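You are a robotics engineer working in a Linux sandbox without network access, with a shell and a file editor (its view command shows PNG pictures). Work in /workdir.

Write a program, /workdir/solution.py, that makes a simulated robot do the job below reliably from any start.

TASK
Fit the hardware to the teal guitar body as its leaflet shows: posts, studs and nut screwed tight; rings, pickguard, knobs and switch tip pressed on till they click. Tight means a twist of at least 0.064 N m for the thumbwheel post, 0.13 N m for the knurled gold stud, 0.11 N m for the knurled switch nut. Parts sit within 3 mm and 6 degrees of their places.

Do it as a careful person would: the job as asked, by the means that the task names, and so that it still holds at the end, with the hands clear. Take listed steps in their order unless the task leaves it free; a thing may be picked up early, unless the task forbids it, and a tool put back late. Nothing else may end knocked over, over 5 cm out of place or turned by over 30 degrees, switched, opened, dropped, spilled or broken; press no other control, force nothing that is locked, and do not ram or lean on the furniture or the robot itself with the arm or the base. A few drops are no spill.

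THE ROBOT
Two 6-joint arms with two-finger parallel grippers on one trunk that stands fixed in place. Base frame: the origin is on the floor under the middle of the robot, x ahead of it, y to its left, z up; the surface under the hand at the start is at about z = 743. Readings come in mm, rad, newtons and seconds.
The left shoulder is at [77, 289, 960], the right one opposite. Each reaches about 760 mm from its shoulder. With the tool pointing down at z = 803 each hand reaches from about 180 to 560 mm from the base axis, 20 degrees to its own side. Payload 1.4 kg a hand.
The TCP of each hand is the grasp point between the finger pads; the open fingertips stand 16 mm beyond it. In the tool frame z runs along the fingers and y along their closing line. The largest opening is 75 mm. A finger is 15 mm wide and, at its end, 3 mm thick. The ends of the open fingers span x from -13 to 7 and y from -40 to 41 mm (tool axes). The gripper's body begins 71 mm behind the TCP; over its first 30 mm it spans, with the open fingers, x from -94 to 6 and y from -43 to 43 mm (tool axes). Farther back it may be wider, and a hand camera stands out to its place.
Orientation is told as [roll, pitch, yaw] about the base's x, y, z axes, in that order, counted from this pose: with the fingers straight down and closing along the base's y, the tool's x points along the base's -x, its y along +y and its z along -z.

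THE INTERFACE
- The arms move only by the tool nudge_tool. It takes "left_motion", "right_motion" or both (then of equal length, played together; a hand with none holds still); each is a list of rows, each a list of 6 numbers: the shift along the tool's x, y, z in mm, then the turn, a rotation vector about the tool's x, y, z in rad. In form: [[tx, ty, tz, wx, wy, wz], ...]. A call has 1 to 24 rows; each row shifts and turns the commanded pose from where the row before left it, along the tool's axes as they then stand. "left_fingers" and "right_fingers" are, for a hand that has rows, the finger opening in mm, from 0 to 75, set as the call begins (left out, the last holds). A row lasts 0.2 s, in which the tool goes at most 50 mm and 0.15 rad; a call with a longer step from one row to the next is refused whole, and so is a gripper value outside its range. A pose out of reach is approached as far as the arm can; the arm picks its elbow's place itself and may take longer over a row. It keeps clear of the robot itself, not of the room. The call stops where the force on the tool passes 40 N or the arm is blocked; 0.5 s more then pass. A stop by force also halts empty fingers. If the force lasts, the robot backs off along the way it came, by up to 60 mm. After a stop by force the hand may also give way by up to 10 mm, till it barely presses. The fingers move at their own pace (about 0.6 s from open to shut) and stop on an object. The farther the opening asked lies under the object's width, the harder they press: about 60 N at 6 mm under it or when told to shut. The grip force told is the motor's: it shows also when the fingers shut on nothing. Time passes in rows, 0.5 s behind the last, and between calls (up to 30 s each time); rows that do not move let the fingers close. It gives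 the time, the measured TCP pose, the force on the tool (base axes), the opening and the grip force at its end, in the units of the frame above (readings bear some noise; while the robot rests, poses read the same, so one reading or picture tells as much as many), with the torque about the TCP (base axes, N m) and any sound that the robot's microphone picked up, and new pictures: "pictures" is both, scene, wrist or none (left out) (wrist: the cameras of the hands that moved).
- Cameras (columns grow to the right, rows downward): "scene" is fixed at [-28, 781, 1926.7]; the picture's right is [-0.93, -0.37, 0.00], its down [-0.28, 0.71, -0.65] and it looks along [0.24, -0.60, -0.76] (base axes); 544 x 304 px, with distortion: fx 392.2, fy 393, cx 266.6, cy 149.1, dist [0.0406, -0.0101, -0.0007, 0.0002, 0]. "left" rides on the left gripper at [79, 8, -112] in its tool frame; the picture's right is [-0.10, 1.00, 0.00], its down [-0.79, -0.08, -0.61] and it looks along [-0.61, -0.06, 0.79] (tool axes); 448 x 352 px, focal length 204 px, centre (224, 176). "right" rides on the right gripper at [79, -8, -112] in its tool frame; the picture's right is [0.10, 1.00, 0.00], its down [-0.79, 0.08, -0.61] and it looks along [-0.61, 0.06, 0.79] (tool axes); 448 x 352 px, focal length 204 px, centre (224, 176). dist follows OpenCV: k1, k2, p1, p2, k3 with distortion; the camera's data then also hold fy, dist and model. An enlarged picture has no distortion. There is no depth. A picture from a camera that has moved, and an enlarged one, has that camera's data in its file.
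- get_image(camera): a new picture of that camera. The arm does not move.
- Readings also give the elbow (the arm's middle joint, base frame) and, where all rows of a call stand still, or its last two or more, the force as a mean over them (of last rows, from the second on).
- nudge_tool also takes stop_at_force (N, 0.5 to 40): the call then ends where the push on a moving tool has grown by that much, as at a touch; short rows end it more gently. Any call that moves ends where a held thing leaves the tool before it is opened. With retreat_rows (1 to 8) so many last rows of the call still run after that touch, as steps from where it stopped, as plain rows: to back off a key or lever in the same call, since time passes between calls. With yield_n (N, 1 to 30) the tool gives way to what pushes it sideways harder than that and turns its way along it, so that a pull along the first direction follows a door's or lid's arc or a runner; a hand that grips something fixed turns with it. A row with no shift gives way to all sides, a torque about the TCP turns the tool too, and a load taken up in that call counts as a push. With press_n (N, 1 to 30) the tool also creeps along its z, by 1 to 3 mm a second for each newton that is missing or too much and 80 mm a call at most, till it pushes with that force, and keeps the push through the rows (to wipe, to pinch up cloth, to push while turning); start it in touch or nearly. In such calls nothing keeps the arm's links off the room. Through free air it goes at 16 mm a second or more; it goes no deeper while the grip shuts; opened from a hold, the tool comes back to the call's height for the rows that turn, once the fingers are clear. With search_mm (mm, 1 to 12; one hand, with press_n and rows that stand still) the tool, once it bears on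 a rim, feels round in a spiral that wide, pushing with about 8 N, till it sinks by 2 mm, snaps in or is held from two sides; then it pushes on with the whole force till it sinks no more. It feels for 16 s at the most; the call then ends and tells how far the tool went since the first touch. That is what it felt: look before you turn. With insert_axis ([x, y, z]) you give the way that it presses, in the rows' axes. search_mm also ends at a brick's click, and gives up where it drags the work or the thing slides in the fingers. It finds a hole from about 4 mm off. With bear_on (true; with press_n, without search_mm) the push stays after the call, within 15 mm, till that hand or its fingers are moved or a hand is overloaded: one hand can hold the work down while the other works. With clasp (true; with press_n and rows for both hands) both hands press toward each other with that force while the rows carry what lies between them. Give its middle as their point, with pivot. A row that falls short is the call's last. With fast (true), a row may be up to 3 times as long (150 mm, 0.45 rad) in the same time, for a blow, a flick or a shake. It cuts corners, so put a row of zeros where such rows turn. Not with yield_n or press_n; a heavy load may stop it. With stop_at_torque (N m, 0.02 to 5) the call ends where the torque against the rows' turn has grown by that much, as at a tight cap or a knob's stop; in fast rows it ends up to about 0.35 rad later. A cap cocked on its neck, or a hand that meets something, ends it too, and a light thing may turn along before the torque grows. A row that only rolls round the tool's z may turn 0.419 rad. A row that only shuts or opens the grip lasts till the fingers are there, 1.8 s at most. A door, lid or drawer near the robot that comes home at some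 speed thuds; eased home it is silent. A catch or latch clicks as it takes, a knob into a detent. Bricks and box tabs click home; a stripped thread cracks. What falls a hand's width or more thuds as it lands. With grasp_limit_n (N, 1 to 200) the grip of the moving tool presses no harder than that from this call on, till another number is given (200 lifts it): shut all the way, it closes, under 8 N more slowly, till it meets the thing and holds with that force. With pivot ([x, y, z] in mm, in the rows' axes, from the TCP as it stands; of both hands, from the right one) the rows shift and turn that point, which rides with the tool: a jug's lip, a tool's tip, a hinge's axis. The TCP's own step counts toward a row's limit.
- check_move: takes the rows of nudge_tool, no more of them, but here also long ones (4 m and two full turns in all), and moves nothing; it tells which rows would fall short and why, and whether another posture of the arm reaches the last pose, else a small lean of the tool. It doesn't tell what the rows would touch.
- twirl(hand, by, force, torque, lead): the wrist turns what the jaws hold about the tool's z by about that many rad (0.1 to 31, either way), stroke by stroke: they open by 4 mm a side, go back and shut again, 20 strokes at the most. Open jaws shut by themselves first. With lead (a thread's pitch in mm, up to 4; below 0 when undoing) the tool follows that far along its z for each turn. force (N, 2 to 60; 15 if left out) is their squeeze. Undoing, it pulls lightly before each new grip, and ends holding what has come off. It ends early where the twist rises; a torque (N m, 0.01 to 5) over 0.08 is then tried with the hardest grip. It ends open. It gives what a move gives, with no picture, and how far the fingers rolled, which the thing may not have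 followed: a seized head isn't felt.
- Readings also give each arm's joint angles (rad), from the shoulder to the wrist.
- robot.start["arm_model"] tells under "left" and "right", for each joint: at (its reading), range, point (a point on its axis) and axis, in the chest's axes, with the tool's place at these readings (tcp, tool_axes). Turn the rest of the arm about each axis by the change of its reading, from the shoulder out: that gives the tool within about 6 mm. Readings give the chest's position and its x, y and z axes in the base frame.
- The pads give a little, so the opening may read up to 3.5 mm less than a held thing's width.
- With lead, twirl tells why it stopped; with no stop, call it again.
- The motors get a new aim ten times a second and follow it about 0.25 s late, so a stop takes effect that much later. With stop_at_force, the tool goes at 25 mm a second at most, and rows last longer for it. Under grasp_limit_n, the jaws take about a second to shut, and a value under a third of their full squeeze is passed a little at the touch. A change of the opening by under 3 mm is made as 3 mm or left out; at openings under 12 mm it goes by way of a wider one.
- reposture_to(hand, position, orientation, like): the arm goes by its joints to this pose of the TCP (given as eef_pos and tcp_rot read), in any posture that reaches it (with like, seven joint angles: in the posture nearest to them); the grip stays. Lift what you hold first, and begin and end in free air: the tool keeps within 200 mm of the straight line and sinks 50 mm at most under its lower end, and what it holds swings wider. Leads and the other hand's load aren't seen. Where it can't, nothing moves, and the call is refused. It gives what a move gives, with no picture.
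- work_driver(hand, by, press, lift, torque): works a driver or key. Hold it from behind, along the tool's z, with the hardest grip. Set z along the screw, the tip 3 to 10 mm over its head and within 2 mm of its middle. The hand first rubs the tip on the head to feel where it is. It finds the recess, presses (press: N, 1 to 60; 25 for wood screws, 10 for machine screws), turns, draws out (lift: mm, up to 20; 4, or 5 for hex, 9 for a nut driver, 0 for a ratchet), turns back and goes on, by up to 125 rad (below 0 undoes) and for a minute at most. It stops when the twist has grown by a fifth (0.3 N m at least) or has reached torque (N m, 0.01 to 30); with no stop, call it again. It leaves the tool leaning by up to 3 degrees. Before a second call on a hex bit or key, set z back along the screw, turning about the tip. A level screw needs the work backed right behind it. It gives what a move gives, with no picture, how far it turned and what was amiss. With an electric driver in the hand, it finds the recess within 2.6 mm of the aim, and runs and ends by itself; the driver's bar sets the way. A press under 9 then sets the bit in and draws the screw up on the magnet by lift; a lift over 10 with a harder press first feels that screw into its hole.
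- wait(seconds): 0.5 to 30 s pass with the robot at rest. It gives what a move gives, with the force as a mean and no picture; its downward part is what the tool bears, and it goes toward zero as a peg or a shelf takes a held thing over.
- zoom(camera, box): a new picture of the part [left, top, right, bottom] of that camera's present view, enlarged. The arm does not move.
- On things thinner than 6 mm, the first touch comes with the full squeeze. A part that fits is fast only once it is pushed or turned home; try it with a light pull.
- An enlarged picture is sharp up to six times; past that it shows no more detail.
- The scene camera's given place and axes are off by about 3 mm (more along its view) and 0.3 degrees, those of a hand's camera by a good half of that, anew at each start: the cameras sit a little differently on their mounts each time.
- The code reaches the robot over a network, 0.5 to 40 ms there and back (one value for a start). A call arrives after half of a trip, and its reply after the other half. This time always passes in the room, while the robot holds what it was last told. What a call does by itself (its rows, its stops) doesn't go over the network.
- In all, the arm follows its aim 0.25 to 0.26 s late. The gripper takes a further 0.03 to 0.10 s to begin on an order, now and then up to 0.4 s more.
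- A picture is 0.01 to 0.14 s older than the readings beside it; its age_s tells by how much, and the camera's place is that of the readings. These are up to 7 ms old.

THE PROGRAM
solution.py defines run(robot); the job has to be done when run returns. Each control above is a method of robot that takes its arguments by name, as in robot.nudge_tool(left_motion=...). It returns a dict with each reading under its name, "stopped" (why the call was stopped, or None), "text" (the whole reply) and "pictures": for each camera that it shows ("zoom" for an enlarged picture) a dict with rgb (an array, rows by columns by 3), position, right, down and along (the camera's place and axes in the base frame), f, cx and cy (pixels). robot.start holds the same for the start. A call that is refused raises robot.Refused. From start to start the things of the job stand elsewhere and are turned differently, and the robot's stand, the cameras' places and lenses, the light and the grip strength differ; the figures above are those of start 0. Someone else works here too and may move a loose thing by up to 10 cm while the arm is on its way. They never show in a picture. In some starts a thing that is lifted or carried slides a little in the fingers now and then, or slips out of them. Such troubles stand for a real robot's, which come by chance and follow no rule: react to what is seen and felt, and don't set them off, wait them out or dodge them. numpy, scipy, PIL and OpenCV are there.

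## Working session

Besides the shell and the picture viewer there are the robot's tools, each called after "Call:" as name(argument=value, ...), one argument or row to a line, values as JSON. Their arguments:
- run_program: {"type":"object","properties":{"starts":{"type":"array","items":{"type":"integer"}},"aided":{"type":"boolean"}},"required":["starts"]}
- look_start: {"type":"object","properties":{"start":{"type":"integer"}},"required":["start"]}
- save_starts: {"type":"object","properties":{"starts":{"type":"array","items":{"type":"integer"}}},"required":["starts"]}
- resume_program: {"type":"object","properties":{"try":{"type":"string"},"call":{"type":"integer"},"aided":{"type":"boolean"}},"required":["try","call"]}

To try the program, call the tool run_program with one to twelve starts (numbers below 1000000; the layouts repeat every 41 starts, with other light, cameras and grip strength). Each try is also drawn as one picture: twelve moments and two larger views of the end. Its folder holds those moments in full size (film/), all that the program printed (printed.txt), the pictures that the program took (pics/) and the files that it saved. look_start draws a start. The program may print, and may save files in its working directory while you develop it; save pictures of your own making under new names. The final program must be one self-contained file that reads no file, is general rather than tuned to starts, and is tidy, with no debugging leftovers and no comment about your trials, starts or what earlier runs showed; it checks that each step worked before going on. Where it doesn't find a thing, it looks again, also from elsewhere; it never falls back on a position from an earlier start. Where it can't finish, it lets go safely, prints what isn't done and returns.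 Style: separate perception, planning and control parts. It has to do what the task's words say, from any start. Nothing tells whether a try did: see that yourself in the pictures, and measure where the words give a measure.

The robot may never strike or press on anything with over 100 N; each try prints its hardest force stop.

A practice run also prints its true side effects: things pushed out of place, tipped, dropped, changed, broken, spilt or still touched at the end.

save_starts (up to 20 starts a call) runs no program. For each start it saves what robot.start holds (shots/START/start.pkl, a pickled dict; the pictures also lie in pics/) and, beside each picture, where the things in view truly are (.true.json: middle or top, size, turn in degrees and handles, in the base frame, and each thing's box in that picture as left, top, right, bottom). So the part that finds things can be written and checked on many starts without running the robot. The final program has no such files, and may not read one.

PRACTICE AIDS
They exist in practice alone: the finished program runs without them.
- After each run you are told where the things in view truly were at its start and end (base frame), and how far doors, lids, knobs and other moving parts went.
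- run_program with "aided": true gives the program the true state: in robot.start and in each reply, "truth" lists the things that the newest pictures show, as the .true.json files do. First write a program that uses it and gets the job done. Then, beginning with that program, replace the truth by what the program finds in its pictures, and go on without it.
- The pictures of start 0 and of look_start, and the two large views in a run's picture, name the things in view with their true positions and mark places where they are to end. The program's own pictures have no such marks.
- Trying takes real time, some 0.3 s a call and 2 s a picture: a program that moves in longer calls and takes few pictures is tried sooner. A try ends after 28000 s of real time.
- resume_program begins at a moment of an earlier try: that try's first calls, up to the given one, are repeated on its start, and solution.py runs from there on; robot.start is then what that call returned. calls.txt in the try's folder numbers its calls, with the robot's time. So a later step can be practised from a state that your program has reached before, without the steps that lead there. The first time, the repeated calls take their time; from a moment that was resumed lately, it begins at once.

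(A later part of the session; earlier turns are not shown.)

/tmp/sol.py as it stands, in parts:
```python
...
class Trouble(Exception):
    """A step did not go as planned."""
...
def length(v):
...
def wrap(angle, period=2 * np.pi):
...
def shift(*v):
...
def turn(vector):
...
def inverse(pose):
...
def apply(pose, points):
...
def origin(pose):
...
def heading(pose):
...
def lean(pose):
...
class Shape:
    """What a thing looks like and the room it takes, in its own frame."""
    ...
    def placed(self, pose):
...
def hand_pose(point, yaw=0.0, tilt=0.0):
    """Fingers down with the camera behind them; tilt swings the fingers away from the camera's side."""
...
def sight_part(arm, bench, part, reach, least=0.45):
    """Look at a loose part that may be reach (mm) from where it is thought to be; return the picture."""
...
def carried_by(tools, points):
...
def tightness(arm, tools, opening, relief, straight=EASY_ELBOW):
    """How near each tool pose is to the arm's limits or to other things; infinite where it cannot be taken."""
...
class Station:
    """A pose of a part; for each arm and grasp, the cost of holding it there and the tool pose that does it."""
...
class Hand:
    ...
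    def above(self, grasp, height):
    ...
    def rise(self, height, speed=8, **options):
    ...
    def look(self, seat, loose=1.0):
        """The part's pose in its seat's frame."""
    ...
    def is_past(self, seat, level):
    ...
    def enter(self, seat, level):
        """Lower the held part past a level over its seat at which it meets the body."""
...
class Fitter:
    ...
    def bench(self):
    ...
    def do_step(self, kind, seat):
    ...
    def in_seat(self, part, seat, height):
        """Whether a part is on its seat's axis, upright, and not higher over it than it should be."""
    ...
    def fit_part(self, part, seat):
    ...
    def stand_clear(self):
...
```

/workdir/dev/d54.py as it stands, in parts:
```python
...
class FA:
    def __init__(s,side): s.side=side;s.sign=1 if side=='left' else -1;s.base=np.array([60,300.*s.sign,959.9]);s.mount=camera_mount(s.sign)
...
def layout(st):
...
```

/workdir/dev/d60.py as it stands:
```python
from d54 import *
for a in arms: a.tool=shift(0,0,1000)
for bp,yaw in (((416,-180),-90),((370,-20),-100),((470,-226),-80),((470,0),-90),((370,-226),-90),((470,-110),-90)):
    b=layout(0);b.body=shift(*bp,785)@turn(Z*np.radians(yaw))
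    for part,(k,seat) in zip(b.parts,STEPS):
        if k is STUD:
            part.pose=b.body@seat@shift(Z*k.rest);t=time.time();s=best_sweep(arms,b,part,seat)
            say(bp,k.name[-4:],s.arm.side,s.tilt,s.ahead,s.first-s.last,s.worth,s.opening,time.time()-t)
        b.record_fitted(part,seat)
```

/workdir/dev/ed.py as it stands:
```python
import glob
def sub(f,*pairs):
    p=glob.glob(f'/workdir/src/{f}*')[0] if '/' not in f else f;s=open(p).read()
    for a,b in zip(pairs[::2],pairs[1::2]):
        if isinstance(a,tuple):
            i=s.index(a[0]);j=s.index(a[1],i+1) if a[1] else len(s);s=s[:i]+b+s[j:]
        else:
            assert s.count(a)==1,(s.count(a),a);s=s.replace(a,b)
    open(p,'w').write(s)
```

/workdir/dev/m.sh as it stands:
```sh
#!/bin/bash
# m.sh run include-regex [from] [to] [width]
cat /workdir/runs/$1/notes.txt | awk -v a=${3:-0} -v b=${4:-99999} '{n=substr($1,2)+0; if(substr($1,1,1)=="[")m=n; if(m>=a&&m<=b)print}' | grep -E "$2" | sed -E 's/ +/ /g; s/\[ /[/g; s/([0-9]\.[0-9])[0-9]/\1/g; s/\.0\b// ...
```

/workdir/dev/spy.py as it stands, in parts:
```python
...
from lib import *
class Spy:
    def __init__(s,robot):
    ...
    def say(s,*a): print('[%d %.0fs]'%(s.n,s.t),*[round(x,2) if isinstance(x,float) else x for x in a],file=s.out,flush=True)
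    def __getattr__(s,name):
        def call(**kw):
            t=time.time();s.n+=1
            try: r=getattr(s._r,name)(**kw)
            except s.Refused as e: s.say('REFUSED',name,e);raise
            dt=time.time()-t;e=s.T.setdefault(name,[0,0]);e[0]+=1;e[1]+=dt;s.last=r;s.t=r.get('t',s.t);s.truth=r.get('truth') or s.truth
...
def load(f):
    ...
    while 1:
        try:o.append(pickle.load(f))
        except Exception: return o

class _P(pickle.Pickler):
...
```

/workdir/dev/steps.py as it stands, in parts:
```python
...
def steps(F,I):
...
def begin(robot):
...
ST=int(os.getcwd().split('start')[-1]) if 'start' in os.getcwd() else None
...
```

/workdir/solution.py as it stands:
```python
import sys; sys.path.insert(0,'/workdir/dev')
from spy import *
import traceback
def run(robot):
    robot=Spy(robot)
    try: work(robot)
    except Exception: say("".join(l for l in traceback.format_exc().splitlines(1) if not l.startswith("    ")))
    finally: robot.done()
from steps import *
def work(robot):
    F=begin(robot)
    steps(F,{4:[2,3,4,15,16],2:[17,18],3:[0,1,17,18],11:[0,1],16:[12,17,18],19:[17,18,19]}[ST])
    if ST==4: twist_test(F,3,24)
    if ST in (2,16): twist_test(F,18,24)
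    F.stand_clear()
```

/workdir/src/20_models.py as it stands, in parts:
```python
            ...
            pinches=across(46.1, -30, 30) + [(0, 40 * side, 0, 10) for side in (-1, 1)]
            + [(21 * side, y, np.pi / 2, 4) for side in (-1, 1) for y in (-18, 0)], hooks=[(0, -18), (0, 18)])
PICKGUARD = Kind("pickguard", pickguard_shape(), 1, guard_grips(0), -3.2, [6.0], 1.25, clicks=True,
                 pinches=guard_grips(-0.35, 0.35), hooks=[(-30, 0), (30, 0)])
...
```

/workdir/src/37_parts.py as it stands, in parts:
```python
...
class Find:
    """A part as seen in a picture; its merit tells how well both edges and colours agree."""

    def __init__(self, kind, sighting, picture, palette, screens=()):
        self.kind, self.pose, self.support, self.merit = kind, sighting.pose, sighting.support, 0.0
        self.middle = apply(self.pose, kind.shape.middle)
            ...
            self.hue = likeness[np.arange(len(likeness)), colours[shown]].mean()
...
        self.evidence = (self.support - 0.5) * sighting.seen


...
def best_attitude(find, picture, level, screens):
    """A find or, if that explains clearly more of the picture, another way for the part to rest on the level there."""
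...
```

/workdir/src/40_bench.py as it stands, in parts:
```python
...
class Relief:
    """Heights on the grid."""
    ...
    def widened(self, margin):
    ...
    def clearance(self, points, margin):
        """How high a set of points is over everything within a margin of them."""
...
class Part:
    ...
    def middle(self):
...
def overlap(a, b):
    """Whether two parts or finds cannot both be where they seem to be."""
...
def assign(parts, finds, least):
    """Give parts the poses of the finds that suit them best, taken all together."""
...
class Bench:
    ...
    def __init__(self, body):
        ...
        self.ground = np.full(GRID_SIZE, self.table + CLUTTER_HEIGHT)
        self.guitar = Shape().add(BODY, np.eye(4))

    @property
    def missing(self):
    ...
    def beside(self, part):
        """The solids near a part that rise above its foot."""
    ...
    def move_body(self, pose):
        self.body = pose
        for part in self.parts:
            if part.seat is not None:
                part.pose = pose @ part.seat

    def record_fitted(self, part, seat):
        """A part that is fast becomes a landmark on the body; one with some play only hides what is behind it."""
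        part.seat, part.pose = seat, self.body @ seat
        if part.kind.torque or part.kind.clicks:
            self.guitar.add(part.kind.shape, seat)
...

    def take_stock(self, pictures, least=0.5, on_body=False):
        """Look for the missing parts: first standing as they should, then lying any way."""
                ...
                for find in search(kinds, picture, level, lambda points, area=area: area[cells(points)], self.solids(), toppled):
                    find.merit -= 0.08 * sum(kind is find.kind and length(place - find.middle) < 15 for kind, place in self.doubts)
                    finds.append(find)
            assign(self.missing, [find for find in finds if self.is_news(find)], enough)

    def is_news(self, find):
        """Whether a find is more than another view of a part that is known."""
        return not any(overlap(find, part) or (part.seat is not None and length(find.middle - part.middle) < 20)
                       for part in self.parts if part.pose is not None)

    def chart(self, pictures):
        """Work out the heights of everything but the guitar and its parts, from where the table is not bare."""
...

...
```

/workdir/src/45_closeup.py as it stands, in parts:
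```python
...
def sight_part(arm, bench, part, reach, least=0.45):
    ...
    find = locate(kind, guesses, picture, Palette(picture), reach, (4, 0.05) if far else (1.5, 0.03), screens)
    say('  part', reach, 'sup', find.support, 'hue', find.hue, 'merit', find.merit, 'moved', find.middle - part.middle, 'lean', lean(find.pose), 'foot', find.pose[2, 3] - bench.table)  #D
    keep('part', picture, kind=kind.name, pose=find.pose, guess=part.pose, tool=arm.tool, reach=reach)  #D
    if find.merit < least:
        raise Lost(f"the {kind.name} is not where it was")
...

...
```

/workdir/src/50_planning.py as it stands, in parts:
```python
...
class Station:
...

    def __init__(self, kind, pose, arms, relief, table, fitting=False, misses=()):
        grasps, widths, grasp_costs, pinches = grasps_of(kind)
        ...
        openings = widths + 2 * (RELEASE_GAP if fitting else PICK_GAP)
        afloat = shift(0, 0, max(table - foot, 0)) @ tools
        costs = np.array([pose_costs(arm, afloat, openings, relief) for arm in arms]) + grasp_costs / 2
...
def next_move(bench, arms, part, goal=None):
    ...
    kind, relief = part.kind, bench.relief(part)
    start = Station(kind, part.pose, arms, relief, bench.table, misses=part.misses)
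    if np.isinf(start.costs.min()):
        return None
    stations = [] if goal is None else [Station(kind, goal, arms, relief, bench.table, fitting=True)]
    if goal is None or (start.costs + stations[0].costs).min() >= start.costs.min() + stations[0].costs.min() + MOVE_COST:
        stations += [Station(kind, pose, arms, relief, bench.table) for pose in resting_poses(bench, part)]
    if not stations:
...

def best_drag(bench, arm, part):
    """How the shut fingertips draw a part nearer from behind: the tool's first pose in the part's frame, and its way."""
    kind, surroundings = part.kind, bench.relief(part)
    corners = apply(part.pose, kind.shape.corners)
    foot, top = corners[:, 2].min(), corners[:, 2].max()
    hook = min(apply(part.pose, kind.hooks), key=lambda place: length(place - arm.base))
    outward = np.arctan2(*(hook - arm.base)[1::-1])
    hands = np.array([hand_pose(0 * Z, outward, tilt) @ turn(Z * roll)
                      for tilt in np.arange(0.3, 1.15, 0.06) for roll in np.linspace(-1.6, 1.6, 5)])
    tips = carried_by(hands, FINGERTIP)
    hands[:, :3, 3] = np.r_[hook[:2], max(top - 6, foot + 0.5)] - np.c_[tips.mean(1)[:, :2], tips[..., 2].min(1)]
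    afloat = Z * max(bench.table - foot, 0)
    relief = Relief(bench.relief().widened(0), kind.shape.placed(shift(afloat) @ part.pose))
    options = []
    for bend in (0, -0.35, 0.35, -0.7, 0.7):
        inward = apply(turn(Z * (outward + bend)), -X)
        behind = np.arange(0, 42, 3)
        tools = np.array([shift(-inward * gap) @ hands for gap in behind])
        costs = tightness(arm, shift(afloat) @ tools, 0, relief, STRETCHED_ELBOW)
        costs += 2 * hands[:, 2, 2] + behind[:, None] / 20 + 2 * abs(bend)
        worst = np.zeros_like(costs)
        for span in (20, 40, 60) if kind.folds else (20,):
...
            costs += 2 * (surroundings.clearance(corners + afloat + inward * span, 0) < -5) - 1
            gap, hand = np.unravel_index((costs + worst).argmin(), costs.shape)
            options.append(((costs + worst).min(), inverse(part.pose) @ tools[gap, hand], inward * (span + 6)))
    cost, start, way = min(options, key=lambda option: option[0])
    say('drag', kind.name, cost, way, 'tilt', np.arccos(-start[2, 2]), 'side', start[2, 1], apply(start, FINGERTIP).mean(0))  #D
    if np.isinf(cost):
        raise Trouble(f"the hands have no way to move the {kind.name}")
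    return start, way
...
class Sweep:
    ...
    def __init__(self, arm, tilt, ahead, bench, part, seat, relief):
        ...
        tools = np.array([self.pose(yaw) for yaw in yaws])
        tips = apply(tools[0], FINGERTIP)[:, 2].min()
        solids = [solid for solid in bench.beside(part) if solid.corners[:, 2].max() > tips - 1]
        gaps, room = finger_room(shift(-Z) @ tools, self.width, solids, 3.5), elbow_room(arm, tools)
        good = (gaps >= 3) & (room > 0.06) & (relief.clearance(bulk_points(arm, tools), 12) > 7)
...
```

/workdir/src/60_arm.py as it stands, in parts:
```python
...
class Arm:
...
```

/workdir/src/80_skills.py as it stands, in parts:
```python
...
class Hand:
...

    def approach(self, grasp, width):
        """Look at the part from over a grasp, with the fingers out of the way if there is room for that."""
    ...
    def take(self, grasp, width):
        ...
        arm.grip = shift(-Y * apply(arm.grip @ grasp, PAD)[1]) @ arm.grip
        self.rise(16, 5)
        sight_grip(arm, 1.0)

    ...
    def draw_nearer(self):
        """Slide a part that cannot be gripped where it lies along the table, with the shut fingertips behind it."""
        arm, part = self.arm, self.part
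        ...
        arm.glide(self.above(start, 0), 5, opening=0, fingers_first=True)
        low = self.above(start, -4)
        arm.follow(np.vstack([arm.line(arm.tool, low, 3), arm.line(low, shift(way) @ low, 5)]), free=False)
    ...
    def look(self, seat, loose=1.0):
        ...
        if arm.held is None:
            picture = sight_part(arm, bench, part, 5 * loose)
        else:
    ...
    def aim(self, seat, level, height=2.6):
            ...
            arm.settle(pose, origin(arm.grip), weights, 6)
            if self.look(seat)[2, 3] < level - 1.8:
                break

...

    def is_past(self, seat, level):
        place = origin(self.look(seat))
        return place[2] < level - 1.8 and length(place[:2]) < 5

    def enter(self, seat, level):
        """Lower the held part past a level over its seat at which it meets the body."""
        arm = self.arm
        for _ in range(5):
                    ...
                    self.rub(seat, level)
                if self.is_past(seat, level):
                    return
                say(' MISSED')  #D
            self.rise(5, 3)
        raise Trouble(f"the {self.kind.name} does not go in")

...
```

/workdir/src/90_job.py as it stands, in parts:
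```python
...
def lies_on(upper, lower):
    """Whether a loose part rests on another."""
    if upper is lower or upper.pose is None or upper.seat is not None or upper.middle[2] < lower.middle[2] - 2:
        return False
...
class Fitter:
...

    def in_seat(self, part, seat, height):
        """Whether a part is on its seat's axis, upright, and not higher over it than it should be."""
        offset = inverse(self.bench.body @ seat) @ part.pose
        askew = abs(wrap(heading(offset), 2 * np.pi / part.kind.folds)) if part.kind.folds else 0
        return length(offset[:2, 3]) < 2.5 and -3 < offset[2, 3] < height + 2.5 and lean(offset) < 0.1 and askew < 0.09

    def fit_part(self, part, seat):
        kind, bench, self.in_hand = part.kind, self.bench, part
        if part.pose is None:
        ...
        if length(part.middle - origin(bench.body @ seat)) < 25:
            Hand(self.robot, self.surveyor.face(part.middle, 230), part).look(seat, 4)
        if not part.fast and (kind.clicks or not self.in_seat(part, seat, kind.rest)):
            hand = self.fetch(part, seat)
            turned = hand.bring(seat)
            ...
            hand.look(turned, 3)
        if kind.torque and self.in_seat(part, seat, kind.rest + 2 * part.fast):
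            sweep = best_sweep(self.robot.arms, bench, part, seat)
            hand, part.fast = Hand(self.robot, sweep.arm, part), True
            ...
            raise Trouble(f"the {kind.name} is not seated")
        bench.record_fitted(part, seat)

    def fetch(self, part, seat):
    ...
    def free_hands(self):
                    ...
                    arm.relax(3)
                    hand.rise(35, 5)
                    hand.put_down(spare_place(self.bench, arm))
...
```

View /workdir/v/a.png

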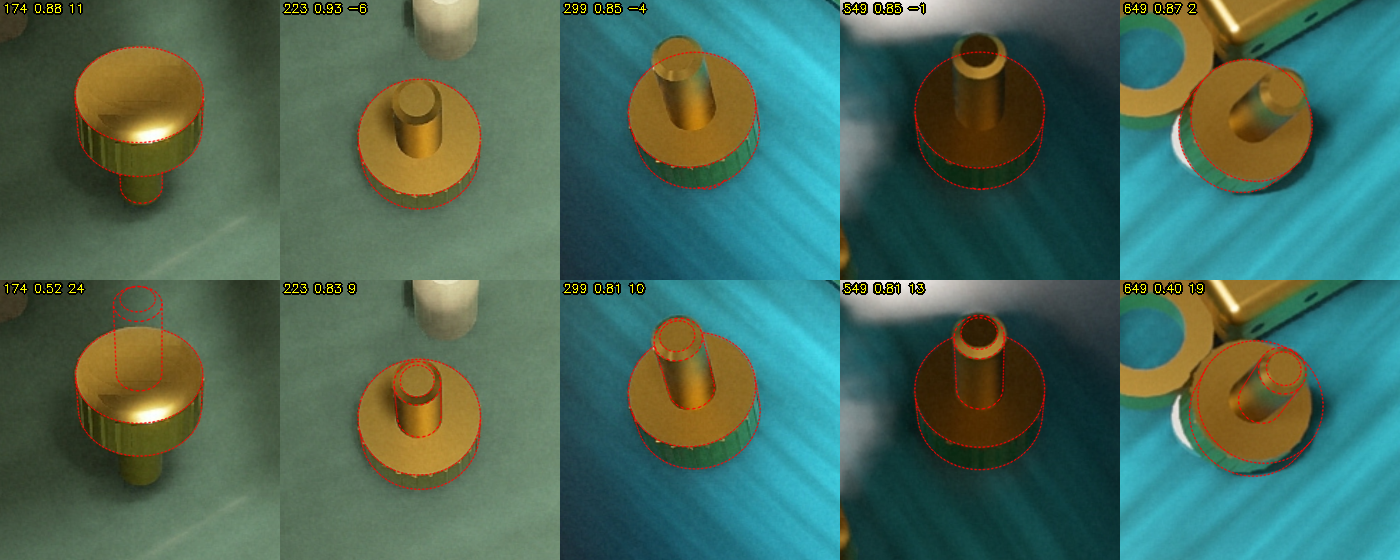

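```bash
cd /workdir/dev && cat > e72.py <<'EOF'
from ed import sub
sub('37','''        self.merit = self.support * (0.55 + 0.45 * min(self.hue / 0.8, 1)) * min(0.5 + share / 1.6, 1)
''','''        self.form = self.support * min(0.5 + share / 1.6, 1)
        self.merit = self.form * (0.55 + 0.45 * min(self.hue / 0.8, 1))
''','self.kind, self.pose, self.support, self.merit = kind, sighting.pose, sighting.support, 0.0','self.kind, self.pose, self.support = kind, sighting.pose, sighting.support',
'''    """A part as seen in a picture; its merit tells how well both edges and colours agree."""''',
'''    """A part as seen in a picture; form tells how well its edges agree, merit how well both edges and colours do."""''')
sub('45','''    say('  part', reach''','''    if far and not part.fast:
        find = best_attitude(find, picture, bench.level_at(find.middle), screens)
    say('  part', reach''',
'if find.merit < least:','if max(find.merit, 0.78 * find.form) < least:')
sub('40','''        self.guitar = Shape().add(BODY, np.eye(4))

''','''        self.remodel()

''',
('    def record_fitted(','    def take_stock('),'''    def set_seat(self, part, seat):
        part.seat = seat
        self.move_body(self.body)
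        self.remodel()

    def remodel(self):
        """A fitted part that is fast is a landmark on the body; one with some play only hides what is behind it."""
        self.guitar = Shape().add(BODY, np.eye(4))
        for part in self.parts:
            if part.seat is not None and part.fast:
                self.guitar.add(part.kind.shape, part.seat)
            elif part.seat is not None:
                self.guitar.solids += part.kind.shape.placed(part.seat)

''',
'''                    find.merit -= 0.08 * sum(kind is find.kind and length(place - find.middle) < 15 for kind, place in self.doubts)
                    finds.append(find)
            assign(self.missing, [find for find in finds if self.is_news(find)], enough)
''','''                    find.merit -= 0.08 * sum(kind is find.kind and length(place - find.middle) < 15 for kind, place in self.doubts)
                    finds.append(find)
            assign(self.missing, [find for find in finds if self.is_news(find)], enough)
''',
('        return not any(overlap(find, part) or (part.seat','    def chart('),'''        for part in self.parts:
            if part.pose is not None and (overlap(find, part) or (part.seat is not None and length(find.middle - part.middle) < 20)):
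                on_top = find.middle[2] > part.middle[2] + 4 and find.kind.shape.radius < part.kind.shape.radius / 2
                if not (on_top and find.merit > 0.65):
                    return False
        return True

''')
sub('50','def __init__(self, kind, pose, arms, relief, table, fitting=False, misses=()):','def __init__(self, kind, pose, arms, bench, relief, fitting=False, misses=()):',
'afloat = shift(0, 0, max(table - foot, 0)) @ tools','afloat = shift(0, 0, 0 if fitting else max(bench.level_at(origin(pose)) - foot, 0)) @ tools',
'Station(kind, part.pose, arms, relief, bench.table, misses','Station(kind, part.pose, arms, bench, relief, misses',
'Station(kind, goal, arms, relief, bench.table, fit','Station(kind, goal, arms, bench, relief, fit',
'Station(kind, pose, arms, relief, bench.table)','Station(kind, pose, arms, bench, relief)',
('def best_drag(','    cost, start, way = min'),'''def best_drag(bench, arm, part):
    """How the shut fingertips draw a part nearer, from behind or else pressing on its top.

    Gives the tool's first pose in the part's frame, and its way.
    """
    kind, surroundings = part.kind, bench.relief(part)
    corners = apply(part.pose, kind.shape.corners)
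    foot, top = corners[:, 2].min(), corners[:, 2].max()
    hook = min(apply(part.pose, kind.hooks), key=lambda place: length(place - arm.base))
    outward = np.arctan2(*(hook - arm.base)[1::-1])
    hands = np.array([hand_pose(0 * Z, outward, tilt) @ turn(Z * roll)
                      for tilt in np.arange(0.3, 1.15, 0.06) for roll in np.linspace(-1.6, 1.6, 5)])
    tips = carried_by(hands, FINGERTIP)
    hands[:, :3, 3] = np.r_[hook[:2], top] - np.c_[tips.mean(1)[:, :2], tips[..., 2].min(1)]
    afloat = Z * max(bench.level_at(hook) - foot, 0)
    relief = Relief(surroundings.widened(0), kind.shape.placed(shift(afloat) @ part.pose))
    options = []
    for bend in (0, -0.35, 0.35, -0.7, 0.7):
        inward = apply(turn(Z * (outward + bend)), -X)
        behind = np.arange(0, 42, 3)
        tools = np.array([hands] + [shift(-inward * gap - Z * min(top - foot - 0.5, 6)) @ hands for gap in behind])
        costs = tightness(arm, shift(afloat) @ tools, 0, relief, STRETCHED_ELBOW)
        costs += 2 * hands[:, 2, 2] + np.r_[8, behind / 20][:, None] + 2 * abs(bend)
        worst = np.zeros_like(costs)
        for span in (20, 40, 60) if kind.folds else (20,):
            worst = np.maximum(worst, tightness(arm, shift(afloat + inward * span) @ tools, 0, surroundings, STRETCHED_ELBOW))
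            costs += 2 * (surroundings.clearance(corners + afloat + inward * span, 0) < -5) - 1
            gap, hand = np.unravel_index((costs + worst).argmin(), costs.shape)
            options.append(((costs + worst).min(), inverse(part.pose) @ tools[gap, hand], inward * (span + 6)))
''',
'''        tips = apply(tools[0], FINGERTIP)[:, 2].min()
        solids = [solid for solid in bench.beside(part) if solid.corners[:, 2].max() > tips - 1]
''','''        tips = seat[2, 3] + self.kind.floor
        solids = [solid for solid in bench.beside(part) if apply(inverse(bench.body), solid.corners)[:, 2].max() > tips]
''')
sub('20',"for y in (-18, 0)], hooks=[(0, -18), (0, 18)])","for y in (-18, 0)],\n            hooks=[(0, -40), (0, 40), (-21, 0), (21, 0)])")
sub('80','low = self.above(start, -4)','low = self.above(start, -11)',
'''along the table, with the shut fingertips behind it."""''','''along the table, with the shut fingertips."""''',
('    def is_past(','    def enter('),'''    def is_past(self, seat, level):
        """Whether the held part has got by a level over its seat."""
        place = origin(self.look(seat))
        way = level - self.kind.rest
        return place[2] < level - min(1.8, way / 2) and length(place[:2]) < (5 if way > 3 else 1.5)

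''',
'''            if self.look(seat)[2, 3] < level - 1.8:
                break''','''            if self.is_past(seat, level):
                break''')
sub('90',('    def in_seat(','    def fit_part('),'''    def in_seat(self, part, seat, height):
        """Whether a part is on its seat's axis, upright, and not higher over it than it should be."""
        offset, kind = inverse(self.bench.body @ seat) @ part.pose, part.kind
        askew = abs(wrap(heading(offset), 2 * np.pi / kind.folds)) * kind.shape.radius if kind.folds else 0
        room = 4 if part.fast else 2.7
        return length(offset[:2, 3]) + askew < room and -5 < offset[2, 3] < height + room and lean(offset) < 0.1

''',
'''        if kind.torque and self.in_seat(part, seat, kind.rest + 2 * part.fast):
''','''        if kind is STUD and not part.fast:
            self.check_tailpiece()
        if kind.torque and self.in_seat(part, seat, kind.rest):
''',
'''        bench.record_fitted(part, seat)
''','''        bench.set_seat(part, seat)

    def check_tailpiece(self):
        """Till a stud clamps it, the tailpiece lies on two low bushings and is easily knocked off them."""
        if not any(part.kind is STUD and part.fast for part in self.bench.parts):
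            tailpiece = next(part for part in self.bench.parts if part.kind is TAILPIECE)
            self.bench.set_seat(tailpiece, None)
            self.do_step(TAILPIECE, dict(STEPS)[TAILPIECE])
''',
'''    if upper is lower or upper.pose is None or upper.seat is not None or upper.middle[2]''','''    if upper is lower or upper.pose is None or upper.seat is not None or upper.fast or upper.middle[2]''')
EOF
python e72.py; sed -i 's/record_fitted/set_seat/' d54.py d60.py; cat > d73.py <<'EOF'
from d54 import *
for st in (4,9,16,19):
    b=layout(st)
    for part in b.parts:
        if part.pose is not None:
            a=min(arms,key=lambda a:length(part.middle-a.base))
            if length((part.middle-a.base)[:2])>680:
                print(st,end=' ')
                try: best_drag(b,a,part)
                except Trouble as e: print(e)
EOF
python d73.py
```

```text
4 drag amber knob 6.11 [-25.16   6.55   0.  ] tilt 0.96 side -0.82 [-0.    0.   15.57]
9 drag pickup ring 6.2 [-58.97  29.63   0.  ] tilt 0.9 side -0.56 [21.   -0.   10.67]
16 drag bridge -1.24 [-45.9   47.43   0.  ] tilt 0.84 side -0.53 [ 20.09 -24.12   8.04]
19 drag tailpiece 0.64 [-32.29  57.56   0.  ] tilt 0.84 side 0.74 [-20.93  23.73   8.11]
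19 drag pickup ring -0.92 [-65.58   7.47   0.  ] tilt 0.72 side -0.66 [-12.49  23.12   2.09]
```

```bash
cd /workdir/dev && cat > e73.py <<'EOF'
from ed import sub
sub('90','''        for _ in range(ATTEMPTS):
''','''        for attempt in range(ATTEMPTS):
''','''            try:
                return self.fit_part(part, seat)''','''            try:
                if attempt and kind is STUD:
                    self.check_tailpiece()
                return self.fit_part(part, seat)''',
'''            self.check_tailpiece()
        if kind.torque''','''            self.check_tailpiece()
            self.in_hand = part
        if kind.torque''')
EOF
python e73.py; cd ..; dev/m.sh 032_start16 'TROUBLE|plan|down|assigned|part 1[08]' 440 600 140 | head -30; cd dev; python show.py 032_start16 440 530 part 10 250
```

```text
[506 500s] TROUBLE the switch nut does not go in [('fit_part', 70), ('insert', 196), ('enter', 179)]
[514 520s] down [30.4 -3.2 7.3 0.6 -5.8 1.7] [-4.1 45.6 9.3 -17.5 -8.3 -2.7] [7.5 16.3 4.9 11.8 12.7 7.3 ]
[517 523s] part 10 sup 0.7 hue 1 merit 0.7 moved [-0.5 -0. -0.6] lean 0 foot 49
[523 533s] part 18 sup 0.7 hue 1 merit 0.7 moved [2.9 0.9 -0.4] lean 0 foot 48.5
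[530 553s] TROUBLE the switch nut is not where it was [('fit_part', 79), ('screw', 230), ('look', 119), ('sight_part', 15)]
[538 566s] part 18 sup 0.7 hue 1 merit 0.7 moved [-0.3 0 -0.1] lean 0 foot 48.8
[545 588s] TROUBLE the switch nut is not where it was [('fit_part', 79), ('screw', 230), ('look', 119), ('sight_part', 15)]
[553 601s] part 18 sup 0.7 hue 1 merit 0.7 moved [-0.3 0.2 -0.6] lean 0 foot 48.5
[560 622s] TROUBLE the switch nut is not where it was [('fit_part', 79), ('screw', 230), ('look', 119), ('sight_part', 15)]
[568 636s] part 18 sup 0.7 hue 1 merit 0.7 moved [0 0 -0.2] lean 0 foot 48.8
[575 656s] TROUBLE the switch nut is not where it was [('fit_part', 79), ('screw', 230), ('look', 119), ('sight_part', 15)]
[583 670s] part 18 sup 0.7 hue 1 merit 0.7 moved [0.7 0.2 0.5] lean 0 foot 49
[590 690s] TROUBLE the switch nut is not where it was [('fit_part', 79), ('screw', 230), ('look', 119), ('sight_part', 15)]
[598 703s] part 18 sup 0.6 hue 1 merit 0.6 moved [-0.2 0 -0.4] lean 0 foot 48.4
```

View /workdir/v/a.png

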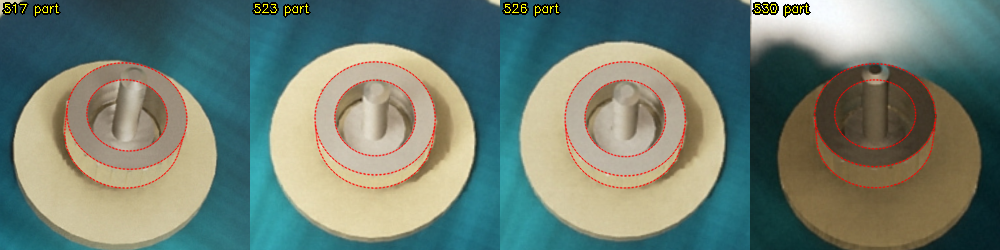

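```bash
cd /workdir && python dev/c.py 032_start16 500 516 | cut -c1-150; dev/m.sh 032_start16 ' at |grip' 495 514 140 | tail -8
```

```text
500 nud r 23   [ 506 -193  810] [0.25, 0.97, 1.06, 1.18, 1.36, -1.35] [ 1 -1 -1] 17.9 []
503 nud r 23   [ 506 -193  810] [0.25, 0.97, 1.06, 1.18, 1.35, -1.36] [ 0  0 -1] 17.9 []
506 nud r 3   [ 505 -193  812] [0.25, 0.97, 1.05, 1.19, 1.35, -1.36] [ -4  -2 -11] 17.9 []
507 nud r 3   [ 506 -194  810] [0.25, 0.98, 1.05, 1.19, 1.35, -1.36] [-6 -1 -3] 17.9 []
508 nud r 9   [ 509 -192  826] [0.25, 0.98, 0.98, 1.26, 1.35, -1.36] [ -3  -1 -13] 17.9 []
509 nud r 24   [ 476 -206  814] [0.2, 0.9, 1.2, 1.05, 1.59, 0.33] [  5   1 -10] 17.1 []
510 nud r 24   [ 477 -206  811] [0.17, 0.79, 1.39, 1.05, 1.71, 1.72] [-5  2 -1] 16.8 []
511 rep r 1   [ 477 -206  811] [0.17, 0.79, 1.39, 1.05, 1.71, 1.72] [-1  4  0] 16.8 []
513 nud r 10   [ 478 -207  812] [0.16, 0.88, 1.24, 1.13, 1.66, 1.33] [-8  4  1] 16.8 []
514 nud r 4   [ 477 -205  812] [0.16, 0.89, 1.22, 1.15, 1.66, 1.33] [0 0 6] 16.8 []
515 nud r 1   [ 477 -205  813] [0.16, 0.89, 1.22, 1.16, 1.66, 1.33] [2 0 0] 16.8 []
516 nud r 7  35.2 [ 480 -205  852] [0.16, 0.84, 1.14, 1.27, 1.66, 1.33] [ 0  0 -1] 34.7 []
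[496 487s] at [-0.4 0.6 5.1 -0.5 -0.3 -2.4] F [2.1 -0.1 -5. ] open 17.9
[498 489s] grip sup 0.8 change [0 -0 0 0 -0 0] y [0.5 -0 14.3]
[499 489s] at [-0.4 0.5 5.1 -0.5 -0.3 -2.4] F [-3.6 -0.9 1.7] open 17.9
[501 494s] grip sup 0.8 change [0. -0. -0 -0.6 -0.6 0] y [0.5 -0 14.4]
[502 494s] at [-0.4 0.5 5.2 -0.5 -0.2 -0.2] F [0.8 -0.8 -0.8] open 17.9
[504 499s] grip sup 0.8 change [0 -0 0 -0.4 -0.5 0] y [0.5 -0 14.3]
[505 499s] at [-0.3 0.4 5.3 -0.5 -0.3 -0] F [0. 0.1 -0.6] open 17.9
[512 516s] grip sup 0.7 change [-0.5 -0.1 -1.9 -1.2 6.8 -20.1] y [1 -0 16.3]
```

```bash
cd /workdir/dev && cat > e74.py <<'EOF'
from ed import sub
sub('80','''    def approach(self, grasp, width):''','''    def lift(self, height):
        """Raise the held part, unless it turns out to be fast on the body."""
        arm, start = self.arm, self.arm.tool
        self.rise(height, 5)
        say(' lifted', height, arm.tool[2, 3] - start[2, 3], arm.force)  #D
        if arm.force[2] < -9 or (arm.force[2] < -5 and arm.tool[2, 3] < start[2, 3] + height - 7):
            arm.glide(start, 4, free=False)
            self.part.fast = True
            raise Trouble(f"the {self.kind.name} does not come free")

    def approach(self, grasp, width):''',
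'''        self.rise(16, 5)
''','''        self.lift(16)
''','''            self.rise(5, 3)
''','''            arm.relax(2)
            self.lift(6)
''',
'picture = sight_part(arm, bench, part, 5 * loose)','picture = sight_part(arm, bench, part, 5 * loose, 0.3 if part.fast else 0.42)')
sub('90','hand.rise(35, 5)','hand.lift(35)',
'''.look(seat, 4)
        if not part.fast''','''.look(seat, 4)
        part.fast = part.fast and length((part.middle - origin(bench.body @ seat))[:2]) < 8
        if not part.fast''')
sub('/workdir/dev/spy.py',"            t=time.time();s.n+=1\n","            t=time.time();s.n+=1\n            if s.n>CAP[0]: raise SystemError('cap')\n","class Spy:","CAP=[3300]\nclass Spy:")
sub('/workdir/dev/steps.py',"        except Exception:\n","        except SystemError: raise\n        except Exception:\n")
EOF
python e74.py; cd ..; cat dev/head.txt - > solution.py <<'EOF'
from steps import *
import cProfile
def work(robot):
    p=cProfile.Profile()
    if ST==0: p.enable()
    try:
        F=begin(robot);steps(F,range(20));F.stand_clear()
    finally:
        if ST==0: p.disable();p.dump_stats('prof')
EOF
```

```text
(no output)
```

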